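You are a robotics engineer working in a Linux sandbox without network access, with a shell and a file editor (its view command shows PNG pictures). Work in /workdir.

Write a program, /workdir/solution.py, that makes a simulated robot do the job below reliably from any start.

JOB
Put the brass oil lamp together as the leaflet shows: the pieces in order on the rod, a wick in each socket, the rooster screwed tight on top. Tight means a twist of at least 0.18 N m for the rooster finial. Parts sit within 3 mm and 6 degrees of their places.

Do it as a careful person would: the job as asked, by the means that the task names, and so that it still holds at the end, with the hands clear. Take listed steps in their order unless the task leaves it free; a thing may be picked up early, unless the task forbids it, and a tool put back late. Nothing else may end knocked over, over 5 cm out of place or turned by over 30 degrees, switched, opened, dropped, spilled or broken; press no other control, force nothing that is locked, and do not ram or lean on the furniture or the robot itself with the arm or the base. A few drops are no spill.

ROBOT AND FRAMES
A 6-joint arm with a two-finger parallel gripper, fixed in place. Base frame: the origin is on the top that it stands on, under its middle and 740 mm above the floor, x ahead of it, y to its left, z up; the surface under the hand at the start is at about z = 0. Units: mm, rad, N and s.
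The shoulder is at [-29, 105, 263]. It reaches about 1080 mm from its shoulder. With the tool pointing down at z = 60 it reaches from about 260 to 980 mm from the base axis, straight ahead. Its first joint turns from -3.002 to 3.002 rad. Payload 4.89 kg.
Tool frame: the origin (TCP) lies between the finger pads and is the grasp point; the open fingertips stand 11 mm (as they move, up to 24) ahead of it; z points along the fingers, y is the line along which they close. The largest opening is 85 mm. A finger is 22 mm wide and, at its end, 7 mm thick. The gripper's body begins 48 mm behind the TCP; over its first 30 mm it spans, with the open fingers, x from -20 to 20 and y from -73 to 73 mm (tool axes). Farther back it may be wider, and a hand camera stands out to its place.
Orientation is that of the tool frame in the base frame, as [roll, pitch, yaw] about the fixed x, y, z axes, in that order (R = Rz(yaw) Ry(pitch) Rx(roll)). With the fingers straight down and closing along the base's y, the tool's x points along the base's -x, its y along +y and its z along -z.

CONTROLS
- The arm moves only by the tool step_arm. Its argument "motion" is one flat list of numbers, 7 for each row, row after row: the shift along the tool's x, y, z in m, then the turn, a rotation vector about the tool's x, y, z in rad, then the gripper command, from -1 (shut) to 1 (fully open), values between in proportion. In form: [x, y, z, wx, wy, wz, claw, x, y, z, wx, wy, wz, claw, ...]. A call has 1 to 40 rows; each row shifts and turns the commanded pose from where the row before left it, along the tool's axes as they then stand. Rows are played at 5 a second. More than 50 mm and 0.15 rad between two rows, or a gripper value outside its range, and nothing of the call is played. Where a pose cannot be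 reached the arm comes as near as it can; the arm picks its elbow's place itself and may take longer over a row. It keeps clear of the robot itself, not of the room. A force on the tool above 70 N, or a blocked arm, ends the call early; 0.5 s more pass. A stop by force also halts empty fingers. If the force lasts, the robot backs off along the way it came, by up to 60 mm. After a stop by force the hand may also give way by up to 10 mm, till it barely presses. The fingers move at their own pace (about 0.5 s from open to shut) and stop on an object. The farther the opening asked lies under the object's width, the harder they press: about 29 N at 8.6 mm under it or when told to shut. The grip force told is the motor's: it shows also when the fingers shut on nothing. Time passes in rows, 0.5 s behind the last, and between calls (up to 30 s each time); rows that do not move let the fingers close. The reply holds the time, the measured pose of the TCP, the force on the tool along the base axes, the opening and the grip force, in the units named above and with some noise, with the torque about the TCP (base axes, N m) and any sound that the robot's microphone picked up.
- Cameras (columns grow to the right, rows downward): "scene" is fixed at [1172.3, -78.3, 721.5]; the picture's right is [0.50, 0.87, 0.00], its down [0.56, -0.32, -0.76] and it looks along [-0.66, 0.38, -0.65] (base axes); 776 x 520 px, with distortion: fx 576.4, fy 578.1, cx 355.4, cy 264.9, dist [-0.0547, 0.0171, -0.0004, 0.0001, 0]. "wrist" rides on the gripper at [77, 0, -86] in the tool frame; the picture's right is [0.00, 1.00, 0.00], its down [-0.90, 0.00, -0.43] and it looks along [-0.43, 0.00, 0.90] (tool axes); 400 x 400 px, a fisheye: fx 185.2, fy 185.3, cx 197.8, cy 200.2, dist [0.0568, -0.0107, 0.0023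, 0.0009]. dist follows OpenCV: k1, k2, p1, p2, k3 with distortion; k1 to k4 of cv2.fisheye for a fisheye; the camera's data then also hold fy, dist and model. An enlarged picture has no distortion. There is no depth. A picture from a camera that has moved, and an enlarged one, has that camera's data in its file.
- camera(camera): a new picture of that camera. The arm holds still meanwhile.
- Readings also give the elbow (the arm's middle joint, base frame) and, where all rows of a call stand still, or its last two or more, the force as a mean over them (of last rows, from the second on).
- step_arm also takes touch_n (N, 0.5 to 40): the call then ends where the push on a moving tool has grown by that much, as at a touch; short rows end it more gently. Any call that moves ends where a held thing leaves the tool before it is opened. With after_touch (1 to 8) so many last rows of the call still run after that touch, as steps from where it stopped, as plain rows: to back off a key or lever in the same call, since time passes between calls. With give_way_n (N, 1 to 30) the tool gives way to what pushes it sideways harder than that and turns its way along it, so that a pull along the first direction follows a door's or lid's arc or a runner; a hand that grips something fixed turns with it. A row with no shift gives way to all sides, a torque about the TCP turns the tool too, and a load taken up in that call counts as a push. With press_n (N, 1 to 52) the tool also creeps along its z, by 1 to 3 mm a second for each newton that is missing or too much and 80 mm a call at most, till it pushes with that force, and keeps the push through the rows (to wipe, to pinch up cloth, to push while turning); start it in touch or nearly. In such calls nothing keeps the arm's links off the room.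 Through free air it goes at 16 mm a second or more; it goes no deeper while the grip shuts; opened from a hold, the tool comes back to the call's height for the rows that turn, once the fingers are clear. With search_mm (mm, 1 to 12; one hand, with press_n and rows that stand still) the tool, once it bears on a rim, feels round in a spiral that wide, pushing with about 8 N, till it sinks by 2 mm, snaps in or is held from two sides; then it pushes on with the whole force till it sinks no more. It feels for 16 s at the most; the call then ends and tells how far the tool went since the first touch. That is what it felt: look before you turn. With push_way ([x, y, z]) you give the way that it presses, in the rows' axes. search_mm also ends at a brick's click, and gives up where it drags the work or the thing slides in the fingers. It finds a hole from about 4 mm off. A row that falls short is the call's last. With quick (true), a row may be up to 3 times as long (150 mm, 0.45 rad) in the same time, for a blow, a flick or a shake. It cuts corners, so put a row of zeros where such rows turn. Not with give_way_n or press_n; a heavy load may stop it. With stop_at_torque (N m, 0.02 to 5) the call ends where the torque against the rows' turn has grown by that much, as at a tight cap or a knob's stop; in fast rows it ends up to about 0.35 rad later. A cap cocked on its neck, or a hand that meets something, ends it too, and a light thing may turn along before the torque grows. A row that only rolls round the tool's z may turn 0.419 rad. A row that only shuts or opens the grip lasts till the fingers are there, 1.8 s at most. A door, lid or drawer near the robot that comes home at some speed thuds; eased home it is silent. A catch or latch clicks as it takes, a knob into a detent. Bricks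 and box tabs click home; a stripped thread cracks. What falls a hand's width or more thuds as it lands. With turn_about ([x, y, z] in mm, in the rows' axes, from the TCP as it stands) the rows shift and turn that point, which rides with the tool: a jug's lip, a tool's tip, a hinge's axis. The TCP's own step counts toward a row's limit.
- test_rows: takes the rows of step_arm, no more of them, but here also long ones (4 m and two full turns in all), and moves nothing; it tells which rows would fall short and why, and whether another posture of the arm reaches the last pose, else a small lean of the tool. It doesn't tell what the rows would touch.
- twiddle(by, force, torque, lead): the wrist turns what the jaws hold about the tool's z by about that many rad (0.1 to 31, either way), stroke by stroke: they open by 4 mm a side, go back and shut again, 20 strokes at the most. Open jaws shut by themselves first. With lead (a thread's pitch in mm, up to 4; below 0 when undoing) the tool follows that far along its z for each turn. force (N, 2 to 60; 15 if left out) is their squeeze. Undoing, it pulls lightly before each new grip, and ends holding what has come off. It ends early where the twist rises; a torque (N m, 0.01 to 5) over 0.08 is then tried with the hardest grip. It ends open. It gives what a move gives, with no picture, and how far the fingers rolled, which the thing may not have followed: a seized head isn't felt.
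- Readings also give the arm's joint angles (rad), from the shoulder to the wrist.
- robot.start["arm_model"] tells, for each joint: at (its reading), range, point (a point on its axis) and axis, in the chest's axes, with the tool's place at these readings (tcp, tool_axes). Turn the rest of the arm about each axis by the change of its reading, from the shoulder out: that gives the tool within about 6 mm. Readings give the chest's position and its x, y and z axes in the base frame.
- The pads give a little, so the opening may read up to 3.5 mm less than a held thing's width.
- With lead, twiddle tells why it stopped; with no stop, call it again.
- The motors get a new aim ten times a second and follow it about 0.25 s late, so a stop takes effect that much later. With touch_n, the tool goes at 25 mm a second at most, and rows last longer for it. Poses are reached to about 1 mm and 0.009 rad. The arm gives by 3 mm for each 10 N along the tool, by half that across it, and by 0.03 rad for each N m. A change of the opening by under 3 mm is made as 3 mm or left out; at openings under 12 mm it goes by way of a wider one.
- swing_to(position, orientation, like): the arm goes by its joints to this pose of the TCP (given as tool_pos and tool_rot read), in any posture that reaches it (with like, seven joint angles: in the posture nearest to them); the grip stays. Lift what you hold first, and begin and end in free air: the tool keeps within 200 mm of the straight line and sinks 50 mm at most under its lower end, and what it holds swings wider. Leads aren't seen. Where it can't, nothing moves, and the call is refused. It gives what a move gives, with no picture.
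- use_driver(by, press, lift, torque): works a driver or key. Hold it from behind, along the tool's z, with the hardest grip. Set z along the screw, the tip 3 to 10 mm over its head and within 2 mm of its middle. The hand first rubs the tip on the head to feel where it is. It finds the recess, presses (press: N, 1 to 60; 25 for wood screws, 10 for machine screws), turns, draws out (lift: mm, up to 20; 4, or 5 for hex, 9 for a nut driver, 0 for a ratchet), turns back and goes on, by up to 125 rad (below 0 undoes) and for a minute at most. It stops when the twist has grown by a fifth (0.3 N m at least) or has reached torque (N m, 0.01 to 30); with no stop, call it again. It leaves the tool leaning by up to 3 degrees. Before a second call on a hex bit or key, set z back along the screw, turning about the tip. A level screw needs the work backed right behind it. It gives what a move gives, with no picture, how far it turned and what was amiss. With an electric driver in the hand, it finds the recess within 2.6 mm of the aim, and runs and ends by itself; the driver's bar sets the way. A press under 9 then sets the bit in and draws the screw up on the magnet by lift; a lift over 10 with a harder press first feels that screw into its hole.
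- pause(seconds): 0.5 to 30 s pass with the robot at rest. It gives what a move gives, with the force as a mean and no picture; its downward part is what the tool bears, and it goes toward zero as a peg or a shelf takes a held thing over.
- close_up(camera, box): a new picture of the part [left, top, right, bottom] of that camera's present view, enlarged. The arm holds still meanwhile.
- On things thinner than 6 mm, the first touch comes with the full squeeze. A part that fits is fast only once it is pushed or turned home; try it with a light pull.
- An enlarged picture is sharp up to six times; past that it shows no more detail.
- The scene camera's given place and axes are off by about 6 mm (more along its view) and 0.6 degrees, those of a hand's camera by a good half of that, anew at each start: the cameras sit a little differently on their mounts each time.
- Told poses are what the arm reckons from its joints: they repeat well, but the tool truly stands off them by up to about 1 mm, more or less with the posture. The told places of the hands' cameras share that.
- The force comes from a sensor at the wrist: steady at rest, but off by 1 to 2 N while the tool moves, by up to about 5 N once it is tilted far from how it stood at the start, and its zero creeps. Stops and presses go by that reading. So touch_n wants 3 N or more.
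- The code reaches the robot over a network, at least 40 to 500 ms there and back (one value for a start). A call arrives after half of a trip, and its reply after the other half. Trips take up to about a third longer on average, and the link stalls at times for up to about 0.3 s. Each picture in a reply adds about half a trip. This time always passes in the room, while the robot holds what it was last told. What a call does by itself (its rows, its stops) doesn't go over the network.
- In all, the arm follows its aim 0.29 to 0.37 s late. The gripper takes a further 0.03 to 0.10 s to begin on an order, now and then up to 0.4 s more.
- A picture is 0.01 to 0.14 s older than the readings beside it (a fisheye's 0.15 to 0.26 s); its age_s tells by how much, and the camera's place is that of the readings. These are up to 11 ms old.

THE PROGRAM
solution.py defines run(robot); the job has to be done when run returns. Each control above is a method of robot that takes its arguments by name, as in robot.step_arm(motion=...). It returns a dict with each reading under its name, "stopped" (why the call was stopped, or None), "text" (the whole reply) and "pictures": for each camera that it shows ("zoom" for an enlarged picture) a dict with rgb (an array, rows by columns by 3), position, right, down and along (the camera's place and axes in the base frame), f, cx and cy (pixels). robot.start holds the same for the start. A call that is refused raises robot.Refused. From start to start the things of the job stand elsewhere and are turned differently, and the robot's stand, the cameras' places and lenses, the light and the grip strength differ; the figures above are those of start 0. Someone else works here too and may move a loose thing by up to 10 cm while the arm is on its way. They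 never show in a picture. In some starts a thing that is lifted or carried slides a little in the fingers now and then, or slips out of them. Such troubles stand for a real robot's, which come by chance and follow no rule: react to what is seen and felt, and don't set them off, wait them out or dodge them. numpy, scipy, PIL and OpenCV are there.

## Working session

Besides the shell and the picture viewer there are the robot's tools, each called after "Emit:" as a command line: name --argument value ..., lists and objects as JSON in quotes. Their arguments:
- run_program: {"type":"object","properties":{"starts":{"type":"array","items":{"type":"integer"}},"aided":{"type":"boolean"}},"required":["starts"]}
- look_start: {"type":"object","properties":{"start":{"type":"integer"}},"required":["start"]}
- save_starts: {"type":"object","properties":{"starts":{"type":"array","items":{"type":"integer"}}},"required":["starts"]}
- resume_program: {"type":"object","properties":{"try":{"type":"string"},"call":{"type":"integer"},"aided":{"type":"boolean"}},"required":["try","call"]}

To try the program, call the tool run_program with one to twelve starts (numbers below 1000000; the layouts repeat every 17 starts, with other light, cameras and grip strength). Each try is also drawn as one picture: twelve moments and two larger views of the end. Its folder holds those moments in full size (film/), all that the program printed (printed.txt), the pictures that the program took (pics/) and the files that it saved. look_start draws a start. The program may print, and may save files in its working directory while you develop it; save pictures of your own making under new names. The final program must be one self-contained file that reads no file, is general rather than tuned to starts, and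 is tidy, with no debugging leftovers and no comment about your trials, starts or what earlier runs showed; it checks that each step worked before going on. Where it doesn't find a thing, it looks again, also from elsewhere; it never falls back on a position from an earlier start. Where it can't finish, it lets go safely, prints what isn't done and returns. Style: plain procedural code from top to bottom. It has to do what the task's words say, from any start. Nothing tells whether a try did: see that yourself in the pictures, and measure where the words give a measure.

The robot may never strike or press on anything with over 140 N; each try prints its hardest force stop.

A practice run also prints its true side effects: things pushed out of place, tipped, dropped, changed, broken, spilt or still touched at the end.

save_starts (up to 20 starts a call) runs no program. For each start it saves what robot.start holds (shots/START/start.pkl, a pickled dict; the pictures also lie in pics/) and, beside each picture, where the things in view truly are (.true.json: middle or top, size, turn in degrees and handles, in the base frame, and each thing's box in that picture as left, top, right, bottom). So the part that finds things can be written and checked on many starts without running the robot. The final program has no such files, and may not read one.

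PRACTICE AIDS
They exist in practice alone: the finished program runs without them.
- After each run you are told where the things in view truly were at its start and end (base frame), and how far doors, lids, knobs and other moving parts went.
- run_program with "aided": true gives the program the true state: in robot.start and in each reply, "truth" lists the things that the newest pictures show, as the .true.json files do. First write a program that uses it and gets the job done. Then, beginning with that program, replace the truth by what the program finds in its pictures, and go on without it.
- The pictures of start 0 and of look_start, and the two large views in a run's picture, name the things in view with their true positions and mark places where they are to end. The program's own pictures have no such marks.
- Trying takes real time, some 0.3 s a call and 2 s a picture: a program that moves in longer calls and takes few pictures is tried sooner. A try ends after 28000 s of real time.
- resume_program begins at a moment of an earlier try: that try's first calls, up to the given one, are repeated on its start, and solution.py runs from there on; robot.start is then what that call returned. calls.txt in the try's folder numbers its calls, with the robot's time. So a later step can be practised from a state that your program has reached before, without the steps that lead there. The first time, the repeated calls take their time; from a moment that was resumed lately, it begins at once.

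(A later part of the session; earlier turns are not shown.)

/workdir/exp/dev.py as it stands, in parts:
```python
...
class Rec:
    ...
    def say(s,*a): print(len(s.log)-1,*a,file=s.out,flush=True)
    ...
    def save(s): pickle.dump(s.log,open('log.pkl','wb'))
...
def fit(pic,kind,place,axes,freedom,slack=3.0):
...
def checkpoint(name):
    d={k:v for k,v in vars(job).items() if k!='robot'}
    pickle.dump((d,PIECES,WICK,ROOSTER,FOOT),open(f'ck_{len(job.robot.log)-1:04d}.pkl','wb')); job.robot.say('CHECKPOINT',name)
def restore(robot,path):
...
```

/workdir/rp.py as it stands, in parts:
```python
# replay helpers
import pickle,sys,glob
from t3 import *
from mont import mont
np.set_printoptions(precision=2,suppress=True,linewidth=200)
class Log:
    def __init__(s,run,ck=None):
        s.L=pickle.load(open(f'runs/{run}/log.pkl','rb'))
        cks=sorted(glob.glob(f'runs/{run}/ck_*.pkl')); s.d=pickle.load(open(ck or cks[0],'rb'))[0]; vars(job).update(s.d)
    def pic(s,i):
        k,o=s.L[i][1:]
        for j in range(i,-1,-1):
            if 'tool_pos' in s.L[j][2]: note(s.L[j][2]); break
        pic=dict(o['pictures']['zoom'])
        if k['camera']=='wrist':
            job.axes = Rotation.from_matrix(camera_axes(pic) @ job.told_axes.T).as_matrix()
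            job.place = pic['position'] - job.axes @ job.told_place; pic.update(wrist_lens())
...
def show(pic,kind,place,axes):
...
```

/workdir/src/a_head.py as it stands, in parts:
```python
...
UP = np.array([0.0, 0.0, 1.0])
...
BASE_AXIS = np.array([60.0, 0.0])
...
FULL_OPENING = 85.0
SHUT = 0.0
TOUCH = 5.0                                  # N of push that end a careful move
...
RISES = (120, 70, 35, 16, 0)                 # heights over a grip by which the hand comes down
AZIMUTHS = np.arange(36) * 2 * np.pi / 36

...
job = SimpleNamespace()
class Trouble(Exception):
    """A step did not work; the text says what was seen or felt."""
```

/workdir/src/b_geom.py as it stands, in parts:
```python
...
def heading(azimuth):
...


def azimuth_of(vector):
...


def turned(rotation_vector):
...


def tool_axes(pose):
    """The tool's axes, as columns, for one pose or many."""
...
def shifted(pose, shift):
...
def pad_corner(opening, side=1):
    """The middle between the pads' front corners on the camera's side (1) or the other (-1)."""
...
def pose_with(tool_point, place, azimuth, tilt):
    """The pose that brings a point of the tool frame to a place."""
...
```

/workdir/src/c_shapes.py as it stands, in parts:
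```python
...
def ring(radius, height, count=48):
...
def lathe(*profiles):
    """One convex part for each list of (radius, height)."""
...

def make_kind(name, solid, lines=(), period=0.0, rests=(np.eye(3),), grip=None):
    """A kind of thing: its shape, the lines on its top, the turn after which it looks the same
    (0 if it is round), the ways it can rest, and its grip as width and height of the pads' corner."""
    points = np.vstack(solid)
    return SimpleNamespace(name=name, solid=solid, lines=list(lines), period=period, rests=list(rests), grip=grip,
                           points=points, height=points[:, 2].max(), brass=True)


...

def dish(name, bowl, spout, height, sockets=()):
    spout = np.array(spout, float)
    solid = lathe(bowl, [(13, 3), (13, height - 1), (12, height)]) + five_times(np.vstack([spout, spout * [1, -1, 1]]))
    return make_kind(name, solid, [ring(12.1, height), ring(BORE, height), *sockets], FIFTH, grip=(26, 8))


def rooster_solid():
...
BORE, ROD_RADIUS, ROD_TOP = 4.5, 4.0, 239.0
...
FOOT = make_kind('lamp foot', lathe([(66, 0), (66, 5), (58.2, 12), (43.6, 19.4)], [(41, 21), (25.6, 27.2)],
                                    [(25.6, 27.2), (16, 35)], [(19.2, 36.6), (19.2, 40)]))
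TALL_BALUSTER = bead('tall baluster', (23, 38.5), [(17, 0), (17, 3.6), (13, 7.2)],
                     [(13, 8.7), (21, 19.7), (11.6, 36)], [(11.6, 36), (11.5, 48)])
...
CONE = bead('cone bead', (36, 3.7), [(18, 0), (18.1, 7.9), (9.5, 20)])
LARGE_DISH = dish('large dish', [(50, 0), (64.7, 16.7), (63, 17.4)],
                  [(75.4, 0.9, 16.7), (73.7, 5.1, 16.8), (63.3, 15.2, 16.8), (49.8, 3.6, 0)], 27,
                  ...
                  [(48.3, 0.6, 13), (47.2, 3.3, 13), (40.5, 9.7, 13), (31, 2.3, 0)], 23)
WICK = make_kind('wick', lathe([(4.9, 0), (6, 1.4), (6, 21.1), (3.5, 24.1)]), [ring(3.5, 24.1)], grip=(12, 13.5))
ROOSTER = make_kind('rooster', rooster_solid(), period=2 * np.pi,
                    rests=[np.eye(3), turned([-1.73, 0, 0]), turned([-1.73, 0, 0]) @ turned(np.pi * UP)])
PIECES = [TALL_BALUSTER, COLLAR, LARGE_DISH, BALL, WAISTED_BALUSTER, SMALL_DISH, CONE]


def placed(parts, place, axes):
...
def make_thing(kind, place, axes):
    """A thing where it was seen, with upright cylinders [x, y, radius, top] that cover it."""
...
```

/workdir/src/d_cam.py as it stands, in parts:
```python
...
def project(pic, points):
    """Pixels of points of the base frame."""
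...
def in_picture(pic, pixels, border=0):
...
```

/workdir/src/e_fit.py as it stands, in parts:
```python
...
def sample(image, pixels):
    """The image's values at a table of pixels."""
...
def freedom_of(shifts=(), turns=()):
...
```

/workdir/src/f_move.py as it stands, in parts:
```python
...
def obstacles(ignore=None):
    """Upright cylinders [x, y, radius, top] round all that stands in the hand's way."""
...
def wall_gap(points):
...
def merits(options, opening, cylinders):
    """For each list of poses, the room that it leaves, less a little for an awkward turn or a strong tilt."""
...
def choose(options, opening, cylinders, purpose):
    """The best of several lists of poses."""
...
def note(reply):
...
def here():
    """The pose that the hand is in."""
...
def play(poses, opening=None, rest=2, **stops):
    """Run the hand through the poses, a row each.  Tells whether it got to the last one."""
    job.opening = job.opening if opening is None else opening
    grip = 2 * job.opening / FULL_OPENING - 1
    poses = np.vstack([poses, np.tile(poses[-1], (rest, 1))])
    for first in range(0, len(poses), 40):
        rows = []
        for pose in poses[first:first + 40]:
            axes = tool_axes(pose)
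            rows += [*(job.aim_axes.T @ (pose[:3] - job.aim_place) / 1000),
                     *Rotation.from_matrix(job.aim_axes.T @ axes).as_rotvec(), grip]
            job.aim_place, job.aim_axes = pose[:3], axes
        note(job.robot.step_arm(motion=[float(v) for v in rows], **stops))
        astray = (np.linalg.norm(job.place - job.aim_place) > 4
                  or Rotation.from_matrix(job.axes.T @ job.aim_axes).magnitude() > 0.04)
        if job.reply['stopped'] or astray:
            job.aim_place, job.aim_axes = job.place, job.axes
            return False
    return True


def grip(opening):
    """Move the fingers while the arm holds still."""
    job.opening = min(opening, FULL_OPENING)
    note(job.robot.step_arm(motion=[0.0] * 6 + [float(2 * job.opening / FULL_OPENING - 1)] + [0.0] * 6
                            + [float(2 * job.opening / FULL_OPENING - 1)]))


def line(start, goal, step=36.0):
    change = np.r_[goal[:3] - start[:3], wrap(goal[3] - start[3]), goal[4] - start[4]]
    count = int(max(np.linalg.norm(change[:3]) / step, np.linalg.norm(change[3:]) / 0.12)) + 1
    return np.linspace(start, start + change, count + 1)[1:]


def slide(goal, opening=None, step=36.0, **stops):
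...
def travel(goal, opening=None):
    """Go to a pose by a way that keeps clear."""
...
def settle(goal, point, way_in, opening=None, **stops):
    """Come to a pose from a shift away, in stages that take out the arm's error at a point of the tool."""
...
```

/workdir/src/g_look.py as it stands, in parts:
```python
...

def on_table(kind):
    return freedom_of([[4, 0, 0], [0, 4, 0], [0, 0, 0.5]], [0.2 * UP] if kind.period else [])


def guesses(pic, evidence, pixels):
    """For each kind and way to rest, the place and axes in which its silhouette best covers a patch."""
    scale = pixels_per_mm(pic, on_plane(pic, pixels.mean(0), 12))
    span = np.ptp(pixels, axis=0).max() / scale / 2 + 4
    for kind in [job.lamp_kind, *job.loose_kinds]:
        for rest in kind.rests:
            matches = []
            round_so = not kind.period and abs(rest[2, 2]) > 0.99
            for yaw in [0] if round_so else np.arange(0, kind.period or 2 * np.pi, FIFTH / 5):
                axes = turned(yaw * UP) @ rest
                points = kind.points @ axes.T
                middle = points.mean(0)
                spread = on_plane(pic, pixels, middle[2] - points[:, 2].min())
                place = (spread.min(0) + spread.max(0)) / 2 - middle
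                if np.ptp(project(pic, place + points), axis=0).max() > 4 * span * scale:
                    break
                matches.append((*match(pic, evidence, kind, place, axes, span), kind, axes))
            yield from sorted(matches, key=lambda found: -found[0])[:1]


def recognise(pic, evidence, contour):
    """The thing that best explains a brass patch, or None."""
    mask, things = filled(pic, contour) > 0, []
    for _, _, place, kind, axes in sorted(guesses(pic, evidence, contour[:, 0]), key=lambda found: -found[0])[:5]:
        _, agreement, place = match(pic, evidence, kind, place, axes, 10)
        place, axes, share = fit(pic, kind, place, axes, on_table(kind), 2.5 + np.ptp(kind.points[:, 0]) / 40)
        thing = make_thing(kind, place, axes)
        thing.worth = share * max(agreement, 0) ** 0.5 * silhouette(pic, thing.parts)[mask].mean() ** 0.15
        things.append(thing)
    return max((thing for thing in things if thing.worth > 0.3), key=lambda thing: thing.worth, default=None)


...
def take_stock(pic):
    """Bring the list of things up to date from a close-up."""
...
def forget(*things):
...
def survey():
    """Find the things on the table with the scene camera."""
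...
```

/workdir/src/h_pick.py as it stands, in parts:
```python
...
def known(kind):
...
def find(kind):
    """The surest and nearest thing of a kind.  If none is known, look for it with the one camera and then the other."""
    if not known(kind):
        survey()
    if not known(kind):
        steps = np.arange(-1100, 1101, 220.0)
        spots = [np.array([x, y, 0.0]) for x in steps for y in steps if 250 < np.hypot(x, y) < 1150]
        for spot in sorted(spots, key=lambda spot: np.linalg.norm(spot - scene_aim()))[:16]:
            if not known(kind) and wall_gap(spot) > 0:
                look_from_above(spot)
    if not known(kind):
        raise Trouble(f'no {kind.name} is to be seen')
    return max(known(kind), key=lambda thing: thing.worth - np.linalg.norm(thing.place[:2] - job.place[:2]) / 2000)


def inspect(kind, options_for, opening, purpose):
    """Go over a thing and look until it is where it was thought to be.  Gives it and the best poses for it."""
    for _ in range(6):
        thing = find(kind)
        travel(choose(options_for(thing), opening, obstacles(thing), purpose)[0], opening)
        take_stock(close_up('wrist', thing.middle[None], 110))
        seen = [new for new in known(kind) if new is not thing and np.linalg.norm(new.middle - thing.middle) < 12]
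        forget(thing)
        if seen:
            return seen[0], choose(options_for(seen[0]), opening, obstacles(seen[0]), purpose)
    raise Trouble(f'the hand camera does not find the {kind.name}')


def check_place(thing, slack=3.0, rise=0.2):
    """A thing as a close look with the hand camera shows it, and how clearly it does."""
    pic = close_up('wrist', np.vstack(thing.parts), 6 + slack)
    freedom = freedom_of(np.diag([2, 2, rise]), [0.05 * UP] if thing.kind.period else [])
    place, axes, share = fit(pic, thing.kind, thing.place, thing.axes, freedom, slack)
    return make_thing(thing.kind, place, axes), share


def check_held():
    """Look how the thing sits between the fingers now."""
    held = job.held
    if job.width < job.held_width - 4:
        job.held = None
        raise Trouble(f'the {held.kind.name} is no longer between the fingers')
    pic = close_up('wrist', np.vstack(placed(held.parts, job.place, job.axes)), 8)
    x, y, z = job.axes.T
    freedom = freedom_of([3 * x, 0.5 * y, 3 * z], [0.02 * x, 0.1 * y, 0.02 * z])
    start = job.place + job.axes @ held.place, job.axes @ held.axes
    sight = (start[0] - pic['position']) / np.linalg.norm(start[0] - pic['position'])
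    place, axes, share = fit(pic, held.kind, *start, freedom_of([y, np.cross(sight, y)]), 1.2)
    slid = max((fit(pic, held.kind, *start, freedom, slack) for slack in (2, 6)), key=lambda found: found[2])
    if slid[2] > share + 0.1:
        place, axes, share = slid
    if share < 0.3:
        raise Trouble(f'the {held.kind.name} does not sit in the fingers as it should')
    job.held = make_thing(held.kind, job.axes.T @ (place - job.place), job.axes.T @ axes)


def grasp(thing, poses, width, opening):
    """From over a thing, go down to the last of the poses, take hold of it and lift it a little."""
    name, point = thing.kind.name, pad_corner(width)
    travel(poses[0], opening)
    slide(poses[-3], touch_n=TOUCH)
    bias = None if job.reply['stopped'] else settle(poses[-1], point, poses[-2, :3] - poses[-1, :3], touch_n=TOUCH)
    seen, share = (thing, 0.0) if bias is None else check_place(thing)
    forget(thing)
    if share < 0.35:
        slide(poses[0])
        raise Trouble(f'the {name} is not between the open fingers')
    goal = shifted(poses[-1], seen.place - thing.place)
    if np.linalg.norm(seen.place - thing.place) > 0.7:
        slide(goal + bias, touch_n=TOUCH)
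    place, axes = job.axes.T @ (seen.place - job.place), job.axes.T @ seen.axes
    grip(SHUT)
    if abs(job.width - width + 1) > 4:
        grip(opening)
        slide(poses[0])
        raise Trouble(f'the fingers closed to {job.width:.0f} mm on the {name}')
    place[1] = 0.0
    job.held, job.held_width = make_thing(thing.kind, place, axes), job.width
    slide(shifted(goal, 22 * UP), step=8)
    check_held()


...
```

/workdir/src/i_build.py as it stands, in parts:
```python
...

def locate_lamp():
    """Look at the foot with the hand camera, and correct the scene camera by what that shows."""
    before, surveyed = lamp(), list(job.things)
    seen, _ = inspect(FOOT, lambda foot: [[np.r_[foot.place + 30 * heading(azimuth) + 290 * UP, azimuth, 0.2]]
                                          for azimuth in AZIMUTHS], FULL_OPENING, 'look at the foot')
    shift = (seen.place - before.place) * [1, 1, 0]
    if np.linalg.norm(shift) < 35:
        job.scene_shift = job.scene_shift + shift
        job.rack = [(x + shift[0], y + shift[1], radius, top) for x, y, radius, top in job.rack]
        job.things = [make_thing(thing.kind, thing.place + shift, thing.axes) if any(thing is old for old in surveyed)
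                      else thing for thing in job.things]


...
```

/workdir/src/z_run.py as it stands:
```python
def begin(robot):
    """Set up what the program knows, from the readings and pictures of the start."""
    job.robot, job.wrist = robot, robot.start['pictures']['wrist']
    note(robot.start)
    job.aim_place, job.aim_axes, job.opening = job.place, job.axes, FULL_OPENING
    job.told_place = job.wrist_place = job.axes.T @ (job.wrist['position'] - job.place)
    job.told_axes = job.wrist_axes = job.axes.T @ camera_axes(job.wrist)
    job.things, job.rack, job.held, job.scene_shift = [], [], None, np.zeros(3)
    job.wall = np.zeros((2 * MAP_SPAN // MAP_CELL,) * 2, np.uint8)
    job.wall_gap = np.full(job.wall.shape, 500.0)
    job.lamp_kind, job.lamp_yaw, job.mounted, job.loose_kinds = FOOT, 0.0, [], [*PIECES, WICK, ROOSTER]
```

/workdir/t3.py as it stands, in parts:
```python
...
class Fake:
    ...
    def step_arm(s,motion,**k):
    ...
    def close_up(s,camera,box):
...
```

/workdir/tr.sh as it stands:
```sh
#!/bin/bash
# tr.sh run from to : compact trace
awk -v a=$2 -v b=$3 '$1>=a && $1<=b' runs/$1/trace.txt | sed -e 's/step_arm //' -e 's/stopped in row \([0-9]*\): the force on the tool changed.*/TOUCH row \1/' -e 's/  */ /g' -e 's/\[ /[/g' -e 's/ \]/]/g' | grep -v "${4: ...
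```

View /workdir/runs/014_start16/film.png

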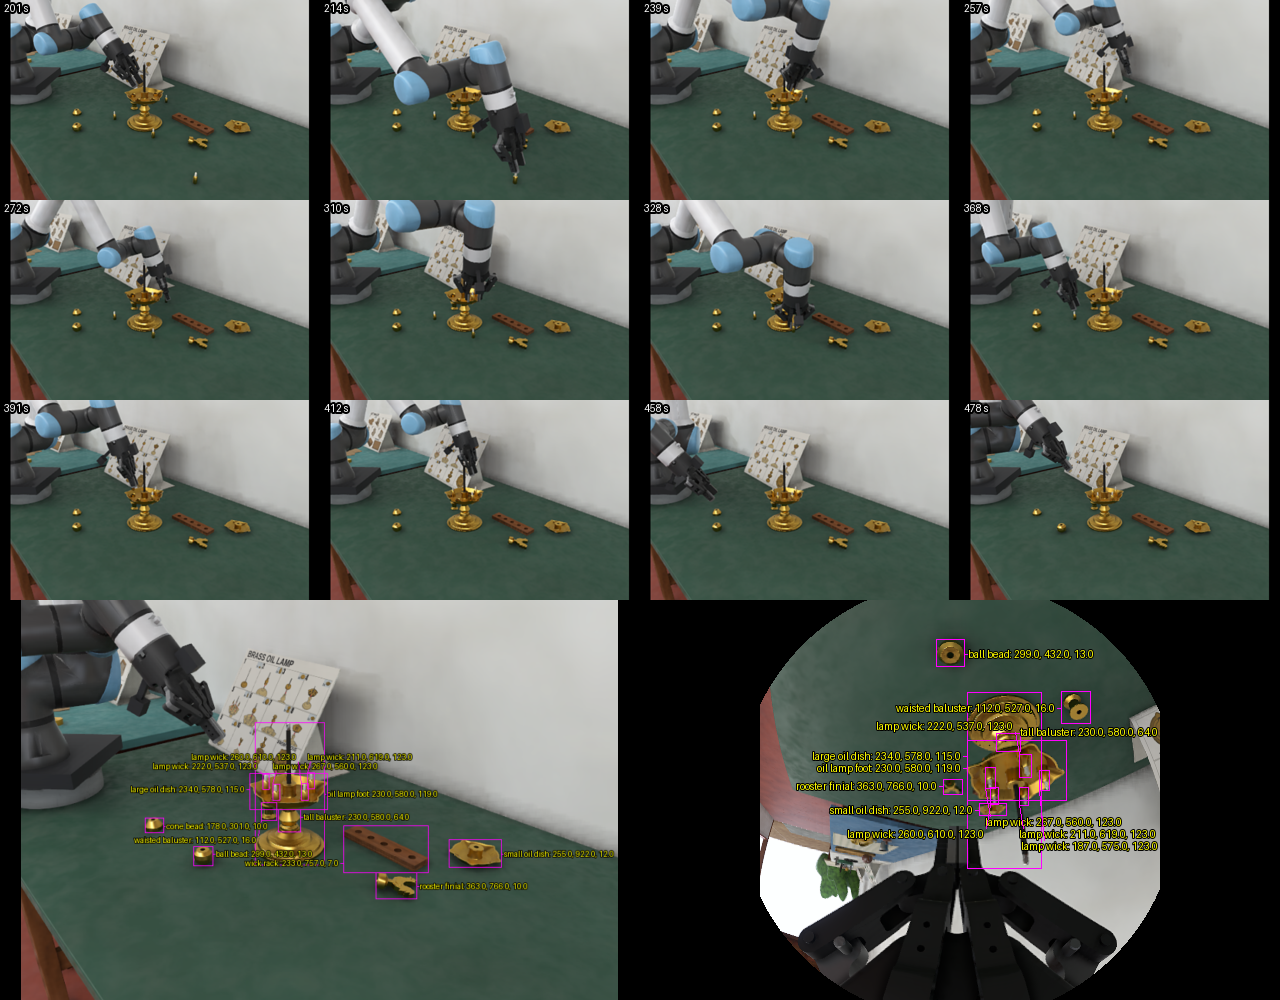

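```bash
cd /workdir
python - <<'E'
p='src/a_head.py'; s=open(p).read()
s=s.replace('''    """A step did not work; the text says what was seen or felt."""
''','''    """A step did not work; the text says what was seen or felt."""


class Dropped(Trouble):
    """What the fingers held has left them."""
''')
s=s.replace("AZIMUTHS =","""LEAN, MOST_TURN = 0.73, 1.74                 # tilt of the hand that takes a lying thing, and its largest turn
AZIMUTHS =""")
open(p,'w').write(s)

p='src/c_shapes.py'; s=open(p).read()
a=s.index('def make_kind'); b=s.index('def dish')
s=s[:a]+'''def make_kind(name, solid, lines=(), period=0.0, grip=None, leans=(), lying_grip=None):
    """A kind of thing: its shape, the lines on its top, and the turn after which it looks the same (0 if round).

    grip is the width that the fingers take when it stands, and the height of the pads' low corners.
    leans are the angles of its axis from the upright at which it can lie.
    lying_grip is the width that they take then, and the corners' place along its axis and under it.
    """
    points = np.vstack(solid)
    rests = [turned([-lean, 0, 0]) @ turned(flip * UP) for lean in (0, *leans)
             for flip in ([0, np.pi] if lean and period else [0])]
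    return SimpleNamespace(name=name, solid=solid, lines=list(lines), period=period, rests=rests, grip=grip,
                           lying_grip=lying_grip, points=points, height=points[:, 2].max())


def bead(name, profiles, **handling):
    top = profiles[-1][-1]
    return make_kind(name, lathe(*profiles), [ring(*top), ring(BORE, top[1])], **handling)


'''+s[b:]
a=s.index('TALL_BALUSTER = '); b=s.index('LARGE_DISH = ')
s=s[:a]+'''TALL_BALUSTER = bead('tall baluster', [[(17, 0), (17, 3.6), (13, 7.2)], [(13, 8.7), (21, 19.7), (11.6, 36)],
                                       [(11.6, 36), (11.5, 48)]],
                     grip=(23, 38.5), leans=(1.37, 1.9), lying_grip=(42, 23, 12))
COLLAR = bead('flat collar', [[(19.6, 0), (23, 2.2), (23, 10.8), (19.3, 13)]],
              grip=(46, 3.7), leans=(1.57,), lying_grip=(46, 17, 14))
BALL = bead('ball bead', [[(11.2, 0), (16.1, 6), (17.1, 13), (16.1, 20), (11, 26)]],
            grip=(34, 5), leans=(1.57,), lying_grip=(34, 19, 13))
WAISTED_BALUSTER = bead('waisted baluster', [[(16, 0), (16, 3.7), (9.6, 8.5)], [(9.6, 8.5), (9.6, 23)],
                                             [(9.6, 23), (16, 28.3), (16, 32)]],
                        grip=(32, 3.7), leans=(1.57,), lying_grip=(32, 31, 10))
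CONE = bead('cone bead', [[(18, 0), (18.1, 7.9), (9.5, 20)]],
            grip=(36, 3.7), leans=(1.57, 2.19, 3.14), lying_grip=(36, 14, 13))
'''+s[b:]
s=s.replace("[ring(3.5, 24.1)], grip=(12, 13.5))","[ring(3.5, 24.1)],\n                 grip=(12, 13.5), leans=(1.57,), lying_grip=(12, 18, 4))")
a=s.index("ROOSTER = make"); b=s.index('PIECES = ')
s=s[:a]+"""ROOSTER = make_kind('rooster', rooster_solid(), period=2 * np.pi,
                    grip=(9.2, 24), leans=(1.73,), lying_grip=(26, 19.5, 7.7))
"""+s[b:]
open(p,'w').write(s)

p='src/g_look.py'; s=open(p).read()
s=s.replace("for rest in kind.rests:","for rest in kind.rests if kind.name in job.may_lie else kind.rests[:1]:")
s=s.replace('''def on_table(kind):
    return freedom_of([[4, 0, 0], [0, 4, 0], [0, 0, 0.5]], [0.2 * UP] if kind.period else [])
''','''def is_round(kind, axes):
    """Whether the thing looks the same however it is turned on the table."""
    return not kind.period and abs(axes[2, 2]) > 0.99
''')
s=s.replace('''            round_so = not kind.period and abs(rest[2, 2]) > 0.99
            for yaw in [0] if round_so else''','''            for yaw in [0] if is_round(kind, rest) else''')
s=s.replace('''        place, axes, share = fit(pic, kind, place, axes, on_table(kind), 2.5''','''        freedom = freedom_of(np.diag([4, 4, 0.3]), [] if is_round(kind, axes) else [0.2 * UP])
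        place, axes, share = fit(pic, kind, place, axes, freedom, 2.5''')
open(p,'w').write(s)

p='src/f_move.py'; s=open(p).read()
s=s.replace('''        if job.reply['stopped'] or astray:
            job.aim_place, job.aim_axes = job.place, job.axes
            return False
''','''        if job.reply['stopped'] or astray:
            job.aim_place, job.aim_axes = job.place, job.axes
        if job.held and job.width < job.held_width - 5:
            name, job.held = job.held.kind.name, None
            job.may_lie.add(name)
            raise Dropped(f'the {name} has slipped out of the fingers')
        if job.reply['stopped'] or astray:
            return False
''')
a=s.index('def grip('); b=s.index('def line(')
s=s[:a]+'''def grip(opening):
    """Move the fingers while the arm holds still."""
    job.opening = min(opening, FULL_OPENING)
    note(job.robot.step_arm(motion=2 * ([0.0] * 6 + [float(2 * job.opening / FULL_OPENING - 1)])))


'''+s[b:]
open(p,'w').write(s)

p='src/h_pick.py'; s=open(p).read()
s=s.replace('''    if not known(kind):
        steps =''','''    if not known(kind) and len(job.may_lie) < len(KINDS):
        job.may_lie = {other.name for other in KINDS}
        survey()
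    if not known(kind):
        steps =''')
s=s.replace("[0.05 * UP] if thing.kind.period else [])","[] if is_round(thing.kind, thing.axes) else [0.05 * UP])")
s=s.replace('''    if job.width < job.held_width - 4:
        job.held = None
        raise Trouble(f'the {held.kind.name} is no longer between the fingers')
''','')
a=s.index('def inspect'); b=s.index('def check_place')
s=s[:a]+'''def inspect(kind, plan):
    """Go over a thing and look until it is where it was thought to be.

    plan gives, for a thing, the poses from over it down to it and the fingers' opening.
    """
    for _ in range(6):
        thing = find(kind)
        poses, opening = plan(thing)
        travel(poses[0], opening)
        take_stock(close_up('wrist', thing.middle[None], 110))
        forget(thing)
        seen = [new for new in known(kind) if np.linalg.norm(new.middle - thing.middle) < 12]
        if seen:
            return seen[0]
    raise Trouble(f'the hand camera does not find the {kind.name}')


'''+s[b:]
a=s.index('def grasp(')
s=s[:a]+'''def stands(thing):
    return thing.axes[2, 2] > 0.9


def grip_width(thing):
    return (thing.kind.grip if stands(thing) else thing.kind.lying_grip)[0]


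def with_rises(pose):
    return [shifted(pose, rise * UP) for rise in RISES]


def grip_poses(thing, azimuth, tilt):
    """Poses down to the grip of a standing thing.  A tilted hand takes it with the pads' low corners."""
    width, height = thing.kind.grip
    point = pad_corner(width) * [0.8 * (tilt > 0), 1, 1]
    return with_rises(pose_with(point, thing.place + height * UP, azimuth, tilt))


def lying_options(thing, leaning):
    """Lists of poses down to a lying thing, for a hand that leans toward its top or one that comes straight down."""
    width, along, under = thing.kind.lying_grip
    axis = thing.axes[:, 2]
    toward = AZIMUTHS if is_round(thing.kind, thing.axes) else azimuth_of(axis)[None]
    corner = thing.place + along * axis - under * thing.axes[:, 1] * np.sign(thing.axes[2, 1])
    if leaning:
        corner[2] = max(corner[2], 2.0)
        return [with_rises(pose_with(pad_corner(width), corner, azimuth, LEAN)) for azimuth in toward]
    tips = thing.place + (along - under) * axis
    tips[2] = max(tips[2] - 10, 2.0)
    return [with_rises(pose_with(pad_corner(width, 0), tips, azimuth + turn, 0.0))
            for azimuth in toward for turn in (0, np.pi)]


def plan_grip(thing, tilts):
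    """The best poses from over a thing down to its grip, and the fingers' opening."""
    opening, cylinders = grip_width(thing) + 16, obstacles(thing)
    if not stands(thing):
        options = lying_options(thing, True)
        if merits(options, opening, cylinders).max() < 8:
            options = lying_options(thing, False)
    else:
        azimuths = azimuth_of(thing.axes[:, 0]) + np.array([0, np.pi]) if thing.kind is ROOSTER else AZIMUTHS
        options = [grip_poses(thing, azimuth, tilt) for tilt in tilts for azimuth in azimuths]
    return choose(options, opening, cylinders, f'take the {thing.kind.name}'), opening


def grasp(thing, poses, opening):
    """From over a thing, go down to the last of the poses, take hold of it and lift it a little."""
    name, width = thing.kind.name, grip_width(thing)
    travel(poses[0], opening)
    slide(poses[-3], touch_n=TOUCH)
    bias = None if job.reply['stopped'] else settle(poses[-1], pad_corner(width), RISES[-2] * UP, touch_n=TOUCH)
    seen, share = (thing, 0.0) if bias is None else check_place(thing)
    forget(thing)
    if share < 0.35:
        raise Trouble(f'the {name} is not between the open fingers')
    goal = shifted(poses[-1], (seen.place - thing.place) * [1, 1, 0])
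    if np.linalg.norm(goal - poses[-1]) > 0.7:
        slide(goal + bias, touch_n=TOUCH)
    place, axes = job.axes.T @ (seen.place - job.place), job.axes.T @ seen.axes
    grip(SHUT)
    if abs(job.width - width + 1) > 4:
        width = job.width
        grip(opening)
        raise Trouble(f'the fingers closed to {width:.0f} mm on the {name}')
    axes = turned(np.cross(axes[:, 2], axes[:, 2] * [1, 0, 1])) @ axes
    job.held, job.held_width = make_thing(thing.kind, place * [1, 0, 1], axes), job.width
    job.taken_tilt = poses[-1, 4]
    slide(shifted(goal, 22 * UP), step=8)
    check_held()


def upright_pose(place, azimuth):
    """The pose in which the held thing stands upright on a place."""
    axis = job.held.axes[:, 2]
    return pose_with(job.held.place, place, azimuth, np.arctan2(-axis[0], -axis[2]))


def let_go(back=45.0):
    """Open the fingers a little and draw them back along their length."""
    job.held = None
    grip(job.held_width + 12)
    slide(shifted(here(), -back * job.axes[:, 2]), step=12)


def resting_pose(spot, azimuth, tilt):
    """The pose in which the held thing, or else the fingers, just reach the table at a spot."""
    pose = pose_with(job.held.middle, spot, azimuth, tilt)
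    points = np.vstack([*job.held.parts, pad_corner(job.width, 1), pad_corner(job.width, -1)])
    return shifted(pose, -(pose[2] + (points @ tool_axes(pose)[2]).min()) * UP)


def free_spots():
    """Spots on the table that the scene camera has seen empty, the nearest first."""
    steps = np.arange(-800, 801, 40.0)
    spots = np.stack(np.meshgrid(steps, steps, [0.0]), -1).reshape(-1, 3)
    pixels = project(job.scene, spots[:, None] + ring(45, 0, 8))
    free = (sample(job.scene['bare'].astype(np.uint8), pixels) > 0).all(1) & in_picture(job.scene, pixels, 10).all(1)
    far = np.linalg.norm(spots[:, :2] - BASE_AXIS, axis=1)
    free &= (far > 380) & (far < 760) & (wall_gap(spots) > 150)
    for x, y, radius, top in obstacles():
        free &= np.hypot(spots[:, 0] - x, spots[:, 1] - y) > radius + 70 + min(top, 150) / 2
    return sorted(spots[free], key=lambda spot: np.linalg.norm(spot[:2] - job.place[:2]))


def put_down():
    """Set the held thing on a free spot: upright if the hand can turn it so, else with its top toward the robot."""
    held, turn = job.held, min(job.taken_tilt - upright_pose(np.zeros(3), 0.0)[4], MOST_TURN)
    tilt = job.taken_tilt - turn if abs(job.taken_tilt - turn) < 1.15 else job.taken_tilt
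    for spot in free_spots()[:60:3]:
        azimuths = azimuth_of(BASE_AXIS - spot[:2]) + (np.pi if held.axes[0, 2] < -0.9 else 0) + np.arange(-1, 1.1, 0.5)
        if tilt < -0.3:
            azimuths = AZIMUTHS[::2]
        options = [with_rises(resting_pose(spot, azimuth, tilt)) for azimuth in azimuths]
        if merits(options, job.width + 12, obstacles()).max() > 12:
            break
    else:
        raise Trouble(f'there is no free spot for the {held.kind.name}')
    poses = choose(options, job.width + 12, obstacles(), 'put it down')
    travel(poses[1])
    slide(poses[2])
    if abs(upright_pose(spot, 0.0)[4] - tilt) < 0.2:
        check_held()
        tilt = upright_pose(spot, 0.0)[4]
    goal = resting_pose(spot, poses[0, 3], tilt)
    slide(shifted(goal, 6 * UP), step=10, touch_n=TOUCH)
    slide(shifted(goal, -4 * UP), step=1.5, touch_n=4)
    job.things.append(make_thing(held.kind, job.place + job.axes @ job.held.place, job.axes @ job.held.axes))
    let_go(55)


def pick_up(kind, tilts):
    """Take a thing of the kind as it stands upright; one that lies is first stood up."""
    for _ in range(6):
        thing = inspect(kind, lambda seen: plan_grip(seen, tilts))
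        grasp(thing, *plan_grip(thing, tilts))
        if stands(thing):
            return
        put_down()
    raise Trouble(f'the {kind.name} does not stay upright')


'''
open(p,'w').write(s)
p='src/c_shapes.py'; s=open(p).read()
s=s.replace("SMALL_DISH, CONE]\n","SMALL_DISH, CONE]\nKINDS = [*PIECES, WICK, ROOSTER]\n")
open(p,'w').write(s)
p='src/z_run.py'; s=open(p).read()
s=s.replace("[], [*PIECES, WICK, ROOSTER]","[], list(KINDS)\n    job.may_lie = {ROOSTER.name}")
open(p,'w').write(s)
p='src/i_build.py'; s=open(p).read()
s=s.replace('''    seen, _ = inspect(FOOT, lambda foot: [[np.r_[foot.place + 30 * heading(azimuth) + 290 * UP, azimuth, 0.2]]
                                          for azimuth in AZIMUTHS], FULL_OPENING, 'look at the foot')
''','''    seen = inspect(FOOT, plan_look)
''').replace('''def locate_lamp():''','''def plan_look(foot):
    options = [[np.r_[foot.place + 30 * heading(azimuth) + 290 * UP, azimuth, 0.2]] for azimuth in AZIMUTHS]
    return choose(options, FULL_OPENING, obstacles(foot), 'look at the foot'), FULL_OPENING


def locate_lamp():''')
open(p,'w').write(s)
E
cat > exp/r2.py <<'E'
def att(step,*a):
    for _ in range(3):
        try: return step(*a)
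        except Trouble as e:
            print('trouble',e); job.robot.say('TROUBLE',e)
            if not isinstance(e,Dropped): raise
            slide(shifted(here(),40*UP))
def run(robot):
    robot=Rec(robot)
    try:
        restore(robot,'/workdir/runs/014_start16/ck_0076.pkl'); job.may_lie={'rooster'}
        for p in PIECES[3:]:
            checkpoint(p.name)
            att(mount,p); print('mounted',p.name,job.reply['time_s'])
        checkpoint('rooster')
        pick_up(ROOSTER,[0.0])
        checkpoint('held')
    except Trouble as e: print('TROUBLE',e)
    finally: robot.save()
E
./build.sh exp/dev.py exp/r2.py; python -c "import solution"
```

```text
1343 solution.py
```

Emit:
resume_program --try "014_start16" --call 229

```text
start 16: the program ran to its end; ended at 897 s after 239 calls; force stops 0; side effects: lamp rooster is still touched; picture: runs/015_start16/film.png
truly, at the start (base frame, mm): oil lamp foot middle [230.0, 580.0, 119.0], turned 46.0 degrees; tall baluster middle [367.0, 461.0, 24.0], turned -143.0 degrees; flat lamp collar middle [467.0, 452.0, 7.0], turned -169.0 degrees; large oil dish middle [16.0, 379.0, 14.0], turned 25.0 degrees; ball bead middle [301.0, 342.0, 13.0], turned -28.0 degrees; waisted baluster middle [112.0, 527.0, 16.0], turned -75.0 degrees; small oil dish middle [255.0, 922.0, 12.0], turned 140.0 degrees; cone bead middle [178.0, 301.0, 10.0], turned 31.0 degrees; lamp wick middle [60.0, 599.0, 18.0], turned 139.0 degrees; lamp wick middle [42.0, 660.0, 18.0], turned 46.0 degrees; lamp wick middle [212.0, 463.0, 18.0], turned 33.0 degrees; lamp wick middle [329.0, 618.0, 18.0], turned -159.0 degrees; lamp wick middle [541.0, 739.0, 18.0], turned -142.0 degrees; rooster finial middle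 [363.0, 766.0, 10.0], turned 176.0 degrees; lamp leaflet middle [-258.0, 496.0, 133.0], turned 39.0 degrees
truly, at the end (base frame, mm): oil lamp foot middle [230.0, 580.0, 119.0], turned 46.0 degrees; tall baluster middle [230.0, 579.0, 64.0], turned -101.0 degrees; large oil dish middle [235.0, 577.0, 115.0], turned 62.0 degrees; ball bead middle [230.0, 579.0, 141.0], turned -87.0 degrees; waisted baluster middle [230.0, 580.0, 170.0], turned -64.0 degrees; small oil dish middle [234.0, 579.0, 198.0], turned 81.0 degrees; cone bead middle [230.0, 579.0, 219.0], turned -52.0 degrees; lamp wick middle [268.0, 560.0, 123.0], turned -138.0 degrees; lamp wick middle [222.0, 537.0, 123.0], turned 34.0 degrees; rooster finial middle [440.0, 642.0, 55.0], turned -86.0 degrees; wick rack middle [233.0, 757.0, 7.0], turned 45.0 degrees
mounted ball bead 507.9
mounted waisted baluster 563.3
mounted small dish 699.3
mounted cone bead 755.1
```

```bash
cd /workdir; ls runs/015_start16/ck*; ./tr.sh 015_start16 55 150 'grasp<pick\|settle<\|let_go\|travel\|locate_rod\|rec ' 150 | awk '!/check_held/ || ++n%3==1'
```

```text
runs/015_start16/ck_0000.pkl
runs/015_start16/ck_0029.pkl
runs/015_start16/ck_0059.pkl
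runs/015_start16/ck_0141.pkl
runs/015_start16/ck_0171.pkl
runs/015_start16/ck_0239.pkl
55 mount<att t 556.9 n 16 [226.8 572.3 186.4] err [0.1 1. 1.] F [-1. -0.8 0.] T [-0.05 -0.03 -0.02] w 31.6 
56 mount<att t 559.5 n 8 [227. 572.2 180.6] err [0.3 0.9 1.7] F [-0.8 -1.1 3.] T [-0.01 -0.07 -0.04] w 31.6 
59 fit check_place<mount waisted baluster [229.44 579.86 153.64] d [-0.06 1.08 -0.36] turn [0. 0. 0.] share 0.74
59 CHECKPOINT small dish
68 fit check_place<grasp small dish [252.51 920.03 -0.04] d [-1.34 1.49 0.15] turn [0. 0. 1.8] share 0.63
70 grip<grasp t 587.3 n 2 [257.9 915.2 31.5] err [-0.9 0.5 0.6] F [-1.1 -0.6 0.3] T [0.07 -0.16 -0.02] w 24.8 
72 fit check_held<grasp small dish [252.01 920.85 22.22] d [0.08 -0.05 -0.24] turn [0. 0. 0.] share 0.6
74 fit check_held<thread_on small dish [229.9 581.32 281.19] d [0.07 -0.05 -0.03] turn [0. 0. 0.] share 0.6
79 fit check_held<thread_on small dish [202.01 597.33 251.03] d [-0.03 0. -0.03] turn [0. 0. 0.] share 0.61
84 thread_on<mount t 610.9 n 8 [225.9 573.3 268.4] err [0.8 1.5 9.1] F [0.7 -0.6 0.5] T [0.06 -0.04 0.03] w 24.8 TOUCH row 5
85 thread_on<mount t 612.9 n 5 [225.4 572.7 288.5] err [-0.5 -0.6 0.1] F [-1. -0.8 -0.9] T [0.06 -0.06 -0.02] w 24.8 
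87 fit check_held<thread_on small dish [228.19 578.37 281.24] d [0.03 -0.02 -0.] turn [0. 0. 0.] share 0.59
92 fit check_held<thread_on small dish [200.95 594.83 250.8] d [0.01 -0.01 -0.01] turn [0. 0. 0.] share 0.61
97 thread_on<mount t 630.3 n 8 [225.1 571.4 272.5] err [0.1 -1.1 13.] F [-0.7 -0.3 2.] T [-0.03 -0.01 0.] w 24.8 TOUCH row 3
98 thread_on<mount t 632.3 n 5 [225. 571.5 292.8] err [-0.1 0.1 0.3] F [-0.8 -1.1 -0.7] T [0.1 -0.04 0.02] w 24.8 
100 fit check_held<thread_on small dish [227.96 578.38 281.04] d [0.13 -0.27 -0.42] turn [0. 0. 0.] share 0.25
105 fit check_held<thread_on small dish [200.68 594.65 250.99] d [-0.05 0.03 0.01] turn [0. 0. 0.] share 0.59
110 thread_on<mount t 650.0 n 8 [226.4 574.1 269.3] err [0.5 1.3 6.7] F [-1.3 -0.9 -0.1] T [0.01 -0.08 -0.02] w 24.8 TOUCH row 5
111 thread_on<mount t 652.0 n 5 [225.4 574.3 289.4] err [-1. 0.2 0.1] F [-0.8 -0.8 -1.] T [0.09 -0.06 0.02] w 24.8 
113 fit check_held<thread_on small dish [227.99 579.05 281.63] d [0.02 -0.02 -0.01] turn [0. 0. 0.] share 0.55
118 fit check_held<thread_on small dish [201.09 594.77 251.1] d [-0.01 0. -0.01] turn [0. 0. 0.] share 0.59
123 thread_on<mount t 670.0 n 9 [225.4 573.5 271.6] err [-1.2 -0.3 10.3] F [-0.8 -0.9 -0.3] T [0.02 -0.03 0.01] w 24.4 TOUCH row 5
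124 thread_on<mount t 672.0 n 5 [225.2 574.1 291.] err [-0.2 0.6 -0.6] F [-1. -0.8 -0.9] T [0.07 -0.09 -0.02] w 24.4 
126 fit check_held<thread_on small dish [228.54 580.13 281.16] d [-0.06 0.22 0.36] turn [0. 0. 0.] share 0.29
131 fit check_held<thread_on small dish [201.85 595.95 250.51] d [-0.05 0.03 -0.] turn [0. 0. 0.] share 0.54
136 thread_on<mount t 690.4 n 8 [227.3 575.1 263.1] err [-0. 0.9 0.3] F [-0. 1.8 0.7] T [0.08 -0.07 0.01] w 23.2 
137 mount<att t 693.4 n 10 [228.1 576.1 226.7] err [0.8 1.9 0.9] F [1.7 6.5 2.6] T [0.1 -0.08 0.01] w 23.2 
138 mount<att t 695.5 n 8 [228. 576.4 222.] err [0.7 2.2 2.7] F [-0.6 -0.4 -0.6] T [0.03 -0.07 0.] w 23.2 TOUCH row 6
141 fit check_place<mount small dish [230.06 579.85 184.35] d [1.13 1.23 -1.65] turn [0. 0. 4.3] share 0.29
141 CHECKPOINT cone bead
150 fit check_place<grasp cone bead [178.26 301.03 0.23] d [-0.65 0.63 0.25] turn [0. 0. 0.] share 0.79
```

```bash
cd /workdir; ./tr.sh 015_start16 180 240 'settle<' 160
```

```text
180 fit check_place<grasp rooster [358.54 734.4 15.06] d [0.43 0.81 0.11] turn [0. -0. 0.] share 0.59
181 grasp<pick_up t 776.2 n 3 [359.8 746.6 25.9] err [-0.1 1.7 0.1] F [-0.4 -0.6 0.] T [0.05 -0.04 0.03] w 41.6 
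182 grip<grasp t 778.4 n 2 [359.8 746.6 26.1] err [-0.1 1.7 0.3] F [-0.5 -0.6 0.3] T [0.08 -0.09 0.02] w 25.6 
183 grasp<pick_up t 780.4 n 5 [359.3 747.3 48.3] err [-0.2 1.3 0.1] F [-0.3 -0.6 -1.7] T [0.05 0. 0.01] w 25.6 
184 fit check_held<grasp rooster [357.98 735.22 37.05] d [-0.14 -0.34 -0.25] turn [0. 0. 0.] share 0.48
184 fit check_held<grasp rooster [357.97 735.08 37.35] d [-0.15 -0.47 0.06] turn [-0.3 0.9 -0.2] share 0.56
184 fit check_held<grasp rooster [357.97 735.08 37.36] d [-0.15 -0.47 0.06] turn [-0.3 0.9 -0.1] share 0.56
185 travel<put_down t 785.5 n 17 [443.5 642.1 96.1] err [-0.1 1.3 0.2] F [-0.4 -0.4 -1.2] T [0.03 -0.07 0.01] w 25.6 
186 put_down<pick_up t 787.0 n 3 [443.5 642.4 61.4] err [-0.1 1.6 0.5] F [-0. -0.3 -1.4] T [0.1 -0.04 0.02] w 25.6 
187 put_down<pick_up t 789.6 n 5 [443.4 642.7 32.3] err [-0.2 1.9 0.4] F [-0.3 -0.6 -1.] T [0.08 -0.04 0.03] w 25.6 
188 put_down<pick_up t 792.0 n 10 [443.6 643.7 26.1] err [0. 2.9 4.2] F [-0.5 -1. 0.4] T [0.07 -0.06 0.03] w 25.6 TOUCH row 7
189 grip<let_go t 793.6 n 2 [443.6 643.7 26.1] err [0. 0. 0.] F [-0.5 -0.7 0.2] T [0.09 -0.03 0.03] w 37.2 
190 let_go<put_down t 796.0 n 7 [443.2 643.2 81.1] err [-0.3 -0.3 0.] F [-0.4 -0.6 -0.3] T [0.06 -0.06 0.] w 37.2 
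191 travel<inspect t 802.8 n 29 [443.4 643.3 146.] err [-1.1 -0.4 -0.3] F [-0.4 -0.4 -0.3] T [0.05 -0.04 0.01] w 42.4 
192 rec wrist rooster [438.8 643. 12.4] 0.67
193 travel<grasp t 805.0 n 3 [442.4 643.1 146.] err [-0.8 -0.6 -0.2] F [-0.4 -0.3 -0.3] T [0.06 -0.05 0.01] w 42.4 
194 grasp<pick_up t 809.8 n 5 [442.1 643.6 60.9] err [-1.1 -0.1 -0.3] F [-0.2 -0.5 0.2] T [0.05 -0.04 0.03] w 42.4 
199 fit check_place<grasp rooster [455.41 644.2 15.04] d [0.57 0.06 0.08] turn [0. 0. 0.4] share 0.65
200 grip<grasp t 819.6 n 2 [443.2 643.6 26.5] err [-1.2 -0.9 -0.2] F [-0.5 -0.8 0.2] T [0.09 -0.12 0.03] w 25.6 
201 grasp<pick_up t 821.6 n 5 [442.9 643.2 47.4] err [-0.9 -0.6 -0.8] F [-0.4 -0.6 -1.6] T [0.07 -0.09 0.] w 25.6 
202 fit check_held<grasp rooster [455.25 644.02 36.07] d [-0.04 0.1 -0.04] turn [0. 0. 0.] share 0.61
202 fit check_held<grasp rooster [455.23 644.07 36.03] d [-0.06 0.15 -0.07] turn [-1.3 0.1 -0.1] share 0.65
202 fit check_held<grasp rooster [455.22 644.07 36.03] d [-0.06 0.15 -0.08] turn [-1.3 0.1 -0.1] share 0.64
203 travel<put_down t 825.5 n 11 [440.4 643. 95.3] err [-1.2 -0.5 -1.] F [-0.4 -0.7 -1.6] T [0.09 -0.06 0.02] w 25.6 
204 put_down<pick_up t 827.1 n 3 [441. 643.6 61.1] err [-0.6 0.1 -0.2] F [-0.3 -0.7 -1.5] T [0.1 -0.09 0.03] w 25.6 
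205 put_down<pick_up t 829.6 n 5 [440.4 643.4 31.4] err [-1.2 -0.1 -0.9] F [-0.2 -0.5 -1.1] T [0.11 -0.03 0.03] w 25.6 
206 put_down<pick_up t 832.0 n 9 [440.6 643.9 26.4] err [-1. 0.4 4.1] F [-0.5 -0.9 0.1] T [0.11 -0.02 0.03] w 25.6 TOUCH row 6
207 grip<let_go t 833.5 n 2 [440.6 643.8 26.4] err [0. -0.1 0.] F [-0.3 -0.6 -0.] T [0.08 -0.05 0.03] w 37.2 
208 let_go<put_down t 835.9 n 7 [440. 643.2 81.5] err [-0.5 -0.8 0.1] F [-0.3 -0.4 -0.5] T [0.06 -0.04 0.01] w 37.2 
209 travel<inspect t 838.7 n 9 [433.8 631.3 148.8] err [0. -1.1 0.2] F [-0.8 -1.4 1.3] T [0.08 -0.02 0.02] w 42.4 
210 rec wrist rooster [438.3 639.6 12.4] 0.61
211 travel<grasp t 841.0 n 3 [432.8 630.3 148.5] err [-0.2 -1.3 0.] F [-0.8 -1.2 1.1] T [0.02 0.01 0.] w 42.4 
212 grasp<pick_up t 845.8 n 5 [432.5 631.1 63.5] err [-0.5 -0.5 0.] F [-1. -1. 1.4] T [-0.02 -0.01 0.] w 42.4 
217 fit check_place<grasp rooster [446.25 654.25 14.92] d [0.3 0.51 -0.02] turn [0. -0. 0.1] share 0.63
218 grip<grasp t 855.0 n 2 [433. 632. 28.6] err [-0.5 -0.5 -0.] F [-1. -0.8 1.5] T [0.02 0.01 0.01] w 26.0 
219 grasp<pick_up t 857.0 n 5 [433. 631.4 50.3] err [-0.3 -0.7 -0.2] F [-0.7 -1.2 -0.7] T [0.1 0. 0.04] w 26.0 
220 fit check_held<grasp rooster [446. 653.79 36.7] d [-0.14 0.07 -0.08] turn [0. 0. 0.] share 0.54
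220 fit check_held<grasp rooster [446.68 654.59 36.58] d [0.54 0.86 -0.2] turn [-0.4 -1.2 -1.] share 0.65
220 fit check_held<grasp rooster [446.75 654.7 36.58] d [0.6 0.98 -0.2] turn [-0.4 -1.2 -0.9] share 0.66
221 travel<put_down t 862.5 n 19 [458. 639.1 94.3] err [0.3 -1.3 0.] F [-2.2 -0.3 -1.2] T [0.1 -0.1 0.03] w 26.0 
222 put_down<pick_up t 864.1 n 3 [456.7 639.1 58.9] err [-1. -1.3 -0.4] F [-1.4 -0.1 -2.2] T [0.09 -0.11 0.07] w 26.0 
223 fit check_held<put_down rooster [438.95 639.05 34.77] d [-0.03 0.03 0.01] turn [0. 0. 0.] share 0.55
223 fit check_held<put_down rooster [439.01 639.04 35.29] d [0.03 0.03 0.53] turn [-0.2 0.5 0.5] share 0.59
223 fit check_held<put_down rooster [437.46 639.01 35.35] d [-1.52 -0.01 0.59] turn [-0.2 2.3 1.1] share 0.44
224 put_down<pick_up t 867.2 n 5 [457.6 638.8 29.8] err [-0.1 -1.5 -0.4] F [-1.6 -0.2 -1.3] T [0.07 -0.14 0.1] w 26.0 
225 put_down<pick_up t 869.5 n 9 [457.8 639.1 23.8] err [0.1 -1.2 3.6] F [-1.4 -0.5 0.] T [0.1 -0.08 0.06] w 26.0 TOUCH row 7
226 grip<let_go t 871.0 n 2 [457.8 639.1 23.8] err [0. 0. 0.] F [-1.5 -0.4 -0.1] T [0.09 -0.08 0.06] w 38.4 
227 let_go<put_down t 872.8 n 7 [474.9 637.8 35.] err [-29.7 -1.1 -17.8] F [-1.6 -0.2 -0.6] T [0.07 -0.02 0.06] w 38.4 
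228 travel<inspect t 877.4 n 18 [440.4 637.9 167.4] err [0.4 -1.3 0.1] F [-0.3 -0.3 -0.4] T [0.06 -0.03 0.01] w 25.6 
229 rec wrist rooster [438.8 639.4 16.3] 0.68
230 travel<grasp t 879.9 n 3 [439.4 637.8 168.5] err [0.5 -1.1 1.] F [-0.2 -0.6 -0.6] T [0.09 -0.04 0.01] w 25.6 
231 grasp<pick_up t 884.7 n 5 [439.1 638.2 82.6] err [0.2 -0.7 0.1] F [-0.4 -0.5 0.] T [0.07 -0.06 0.03] w 25.6 
236 fit check_place<grasp rooster [438.97 639.28 0.06] d [0.08 0.43 0.06] turn [0. 0. 1.4] share 0.61
237 grip<grasp t 894.1 n 2 [439.1 638.3 47.1] err [0.4 -0.8 0.3] F [-0.7 -0.7 0.2] T [0.04 -0.07 0.02] w 10.0 
238 grasp<pick_up t 896.0 n 5 [439.9 639. 69.7] err [0.9 -0.3 0.2] F [-0.3 -0.9 -1.6] T [0.1 -0.04 0.01] w 10.0 
239 fit check_held<grasp rooster [439.55 640.45 22.73] d [-0.11 -0.15 -0.09] turn [0. 0. 0.] share 0.41
239 fit check_held<grasp rooster [439.64 638.23 27.46] d [-0.02 -2.37 4.65] turn [1.8 0.4 -0.9] share 0.46
239 fit check_held<grasp rooster [439.44 639.34 27.23] d [-0.22 -1.27 4.41] turn [10.5 0.8 -0.4] share 0.45
239 CHECKPOINT held
```

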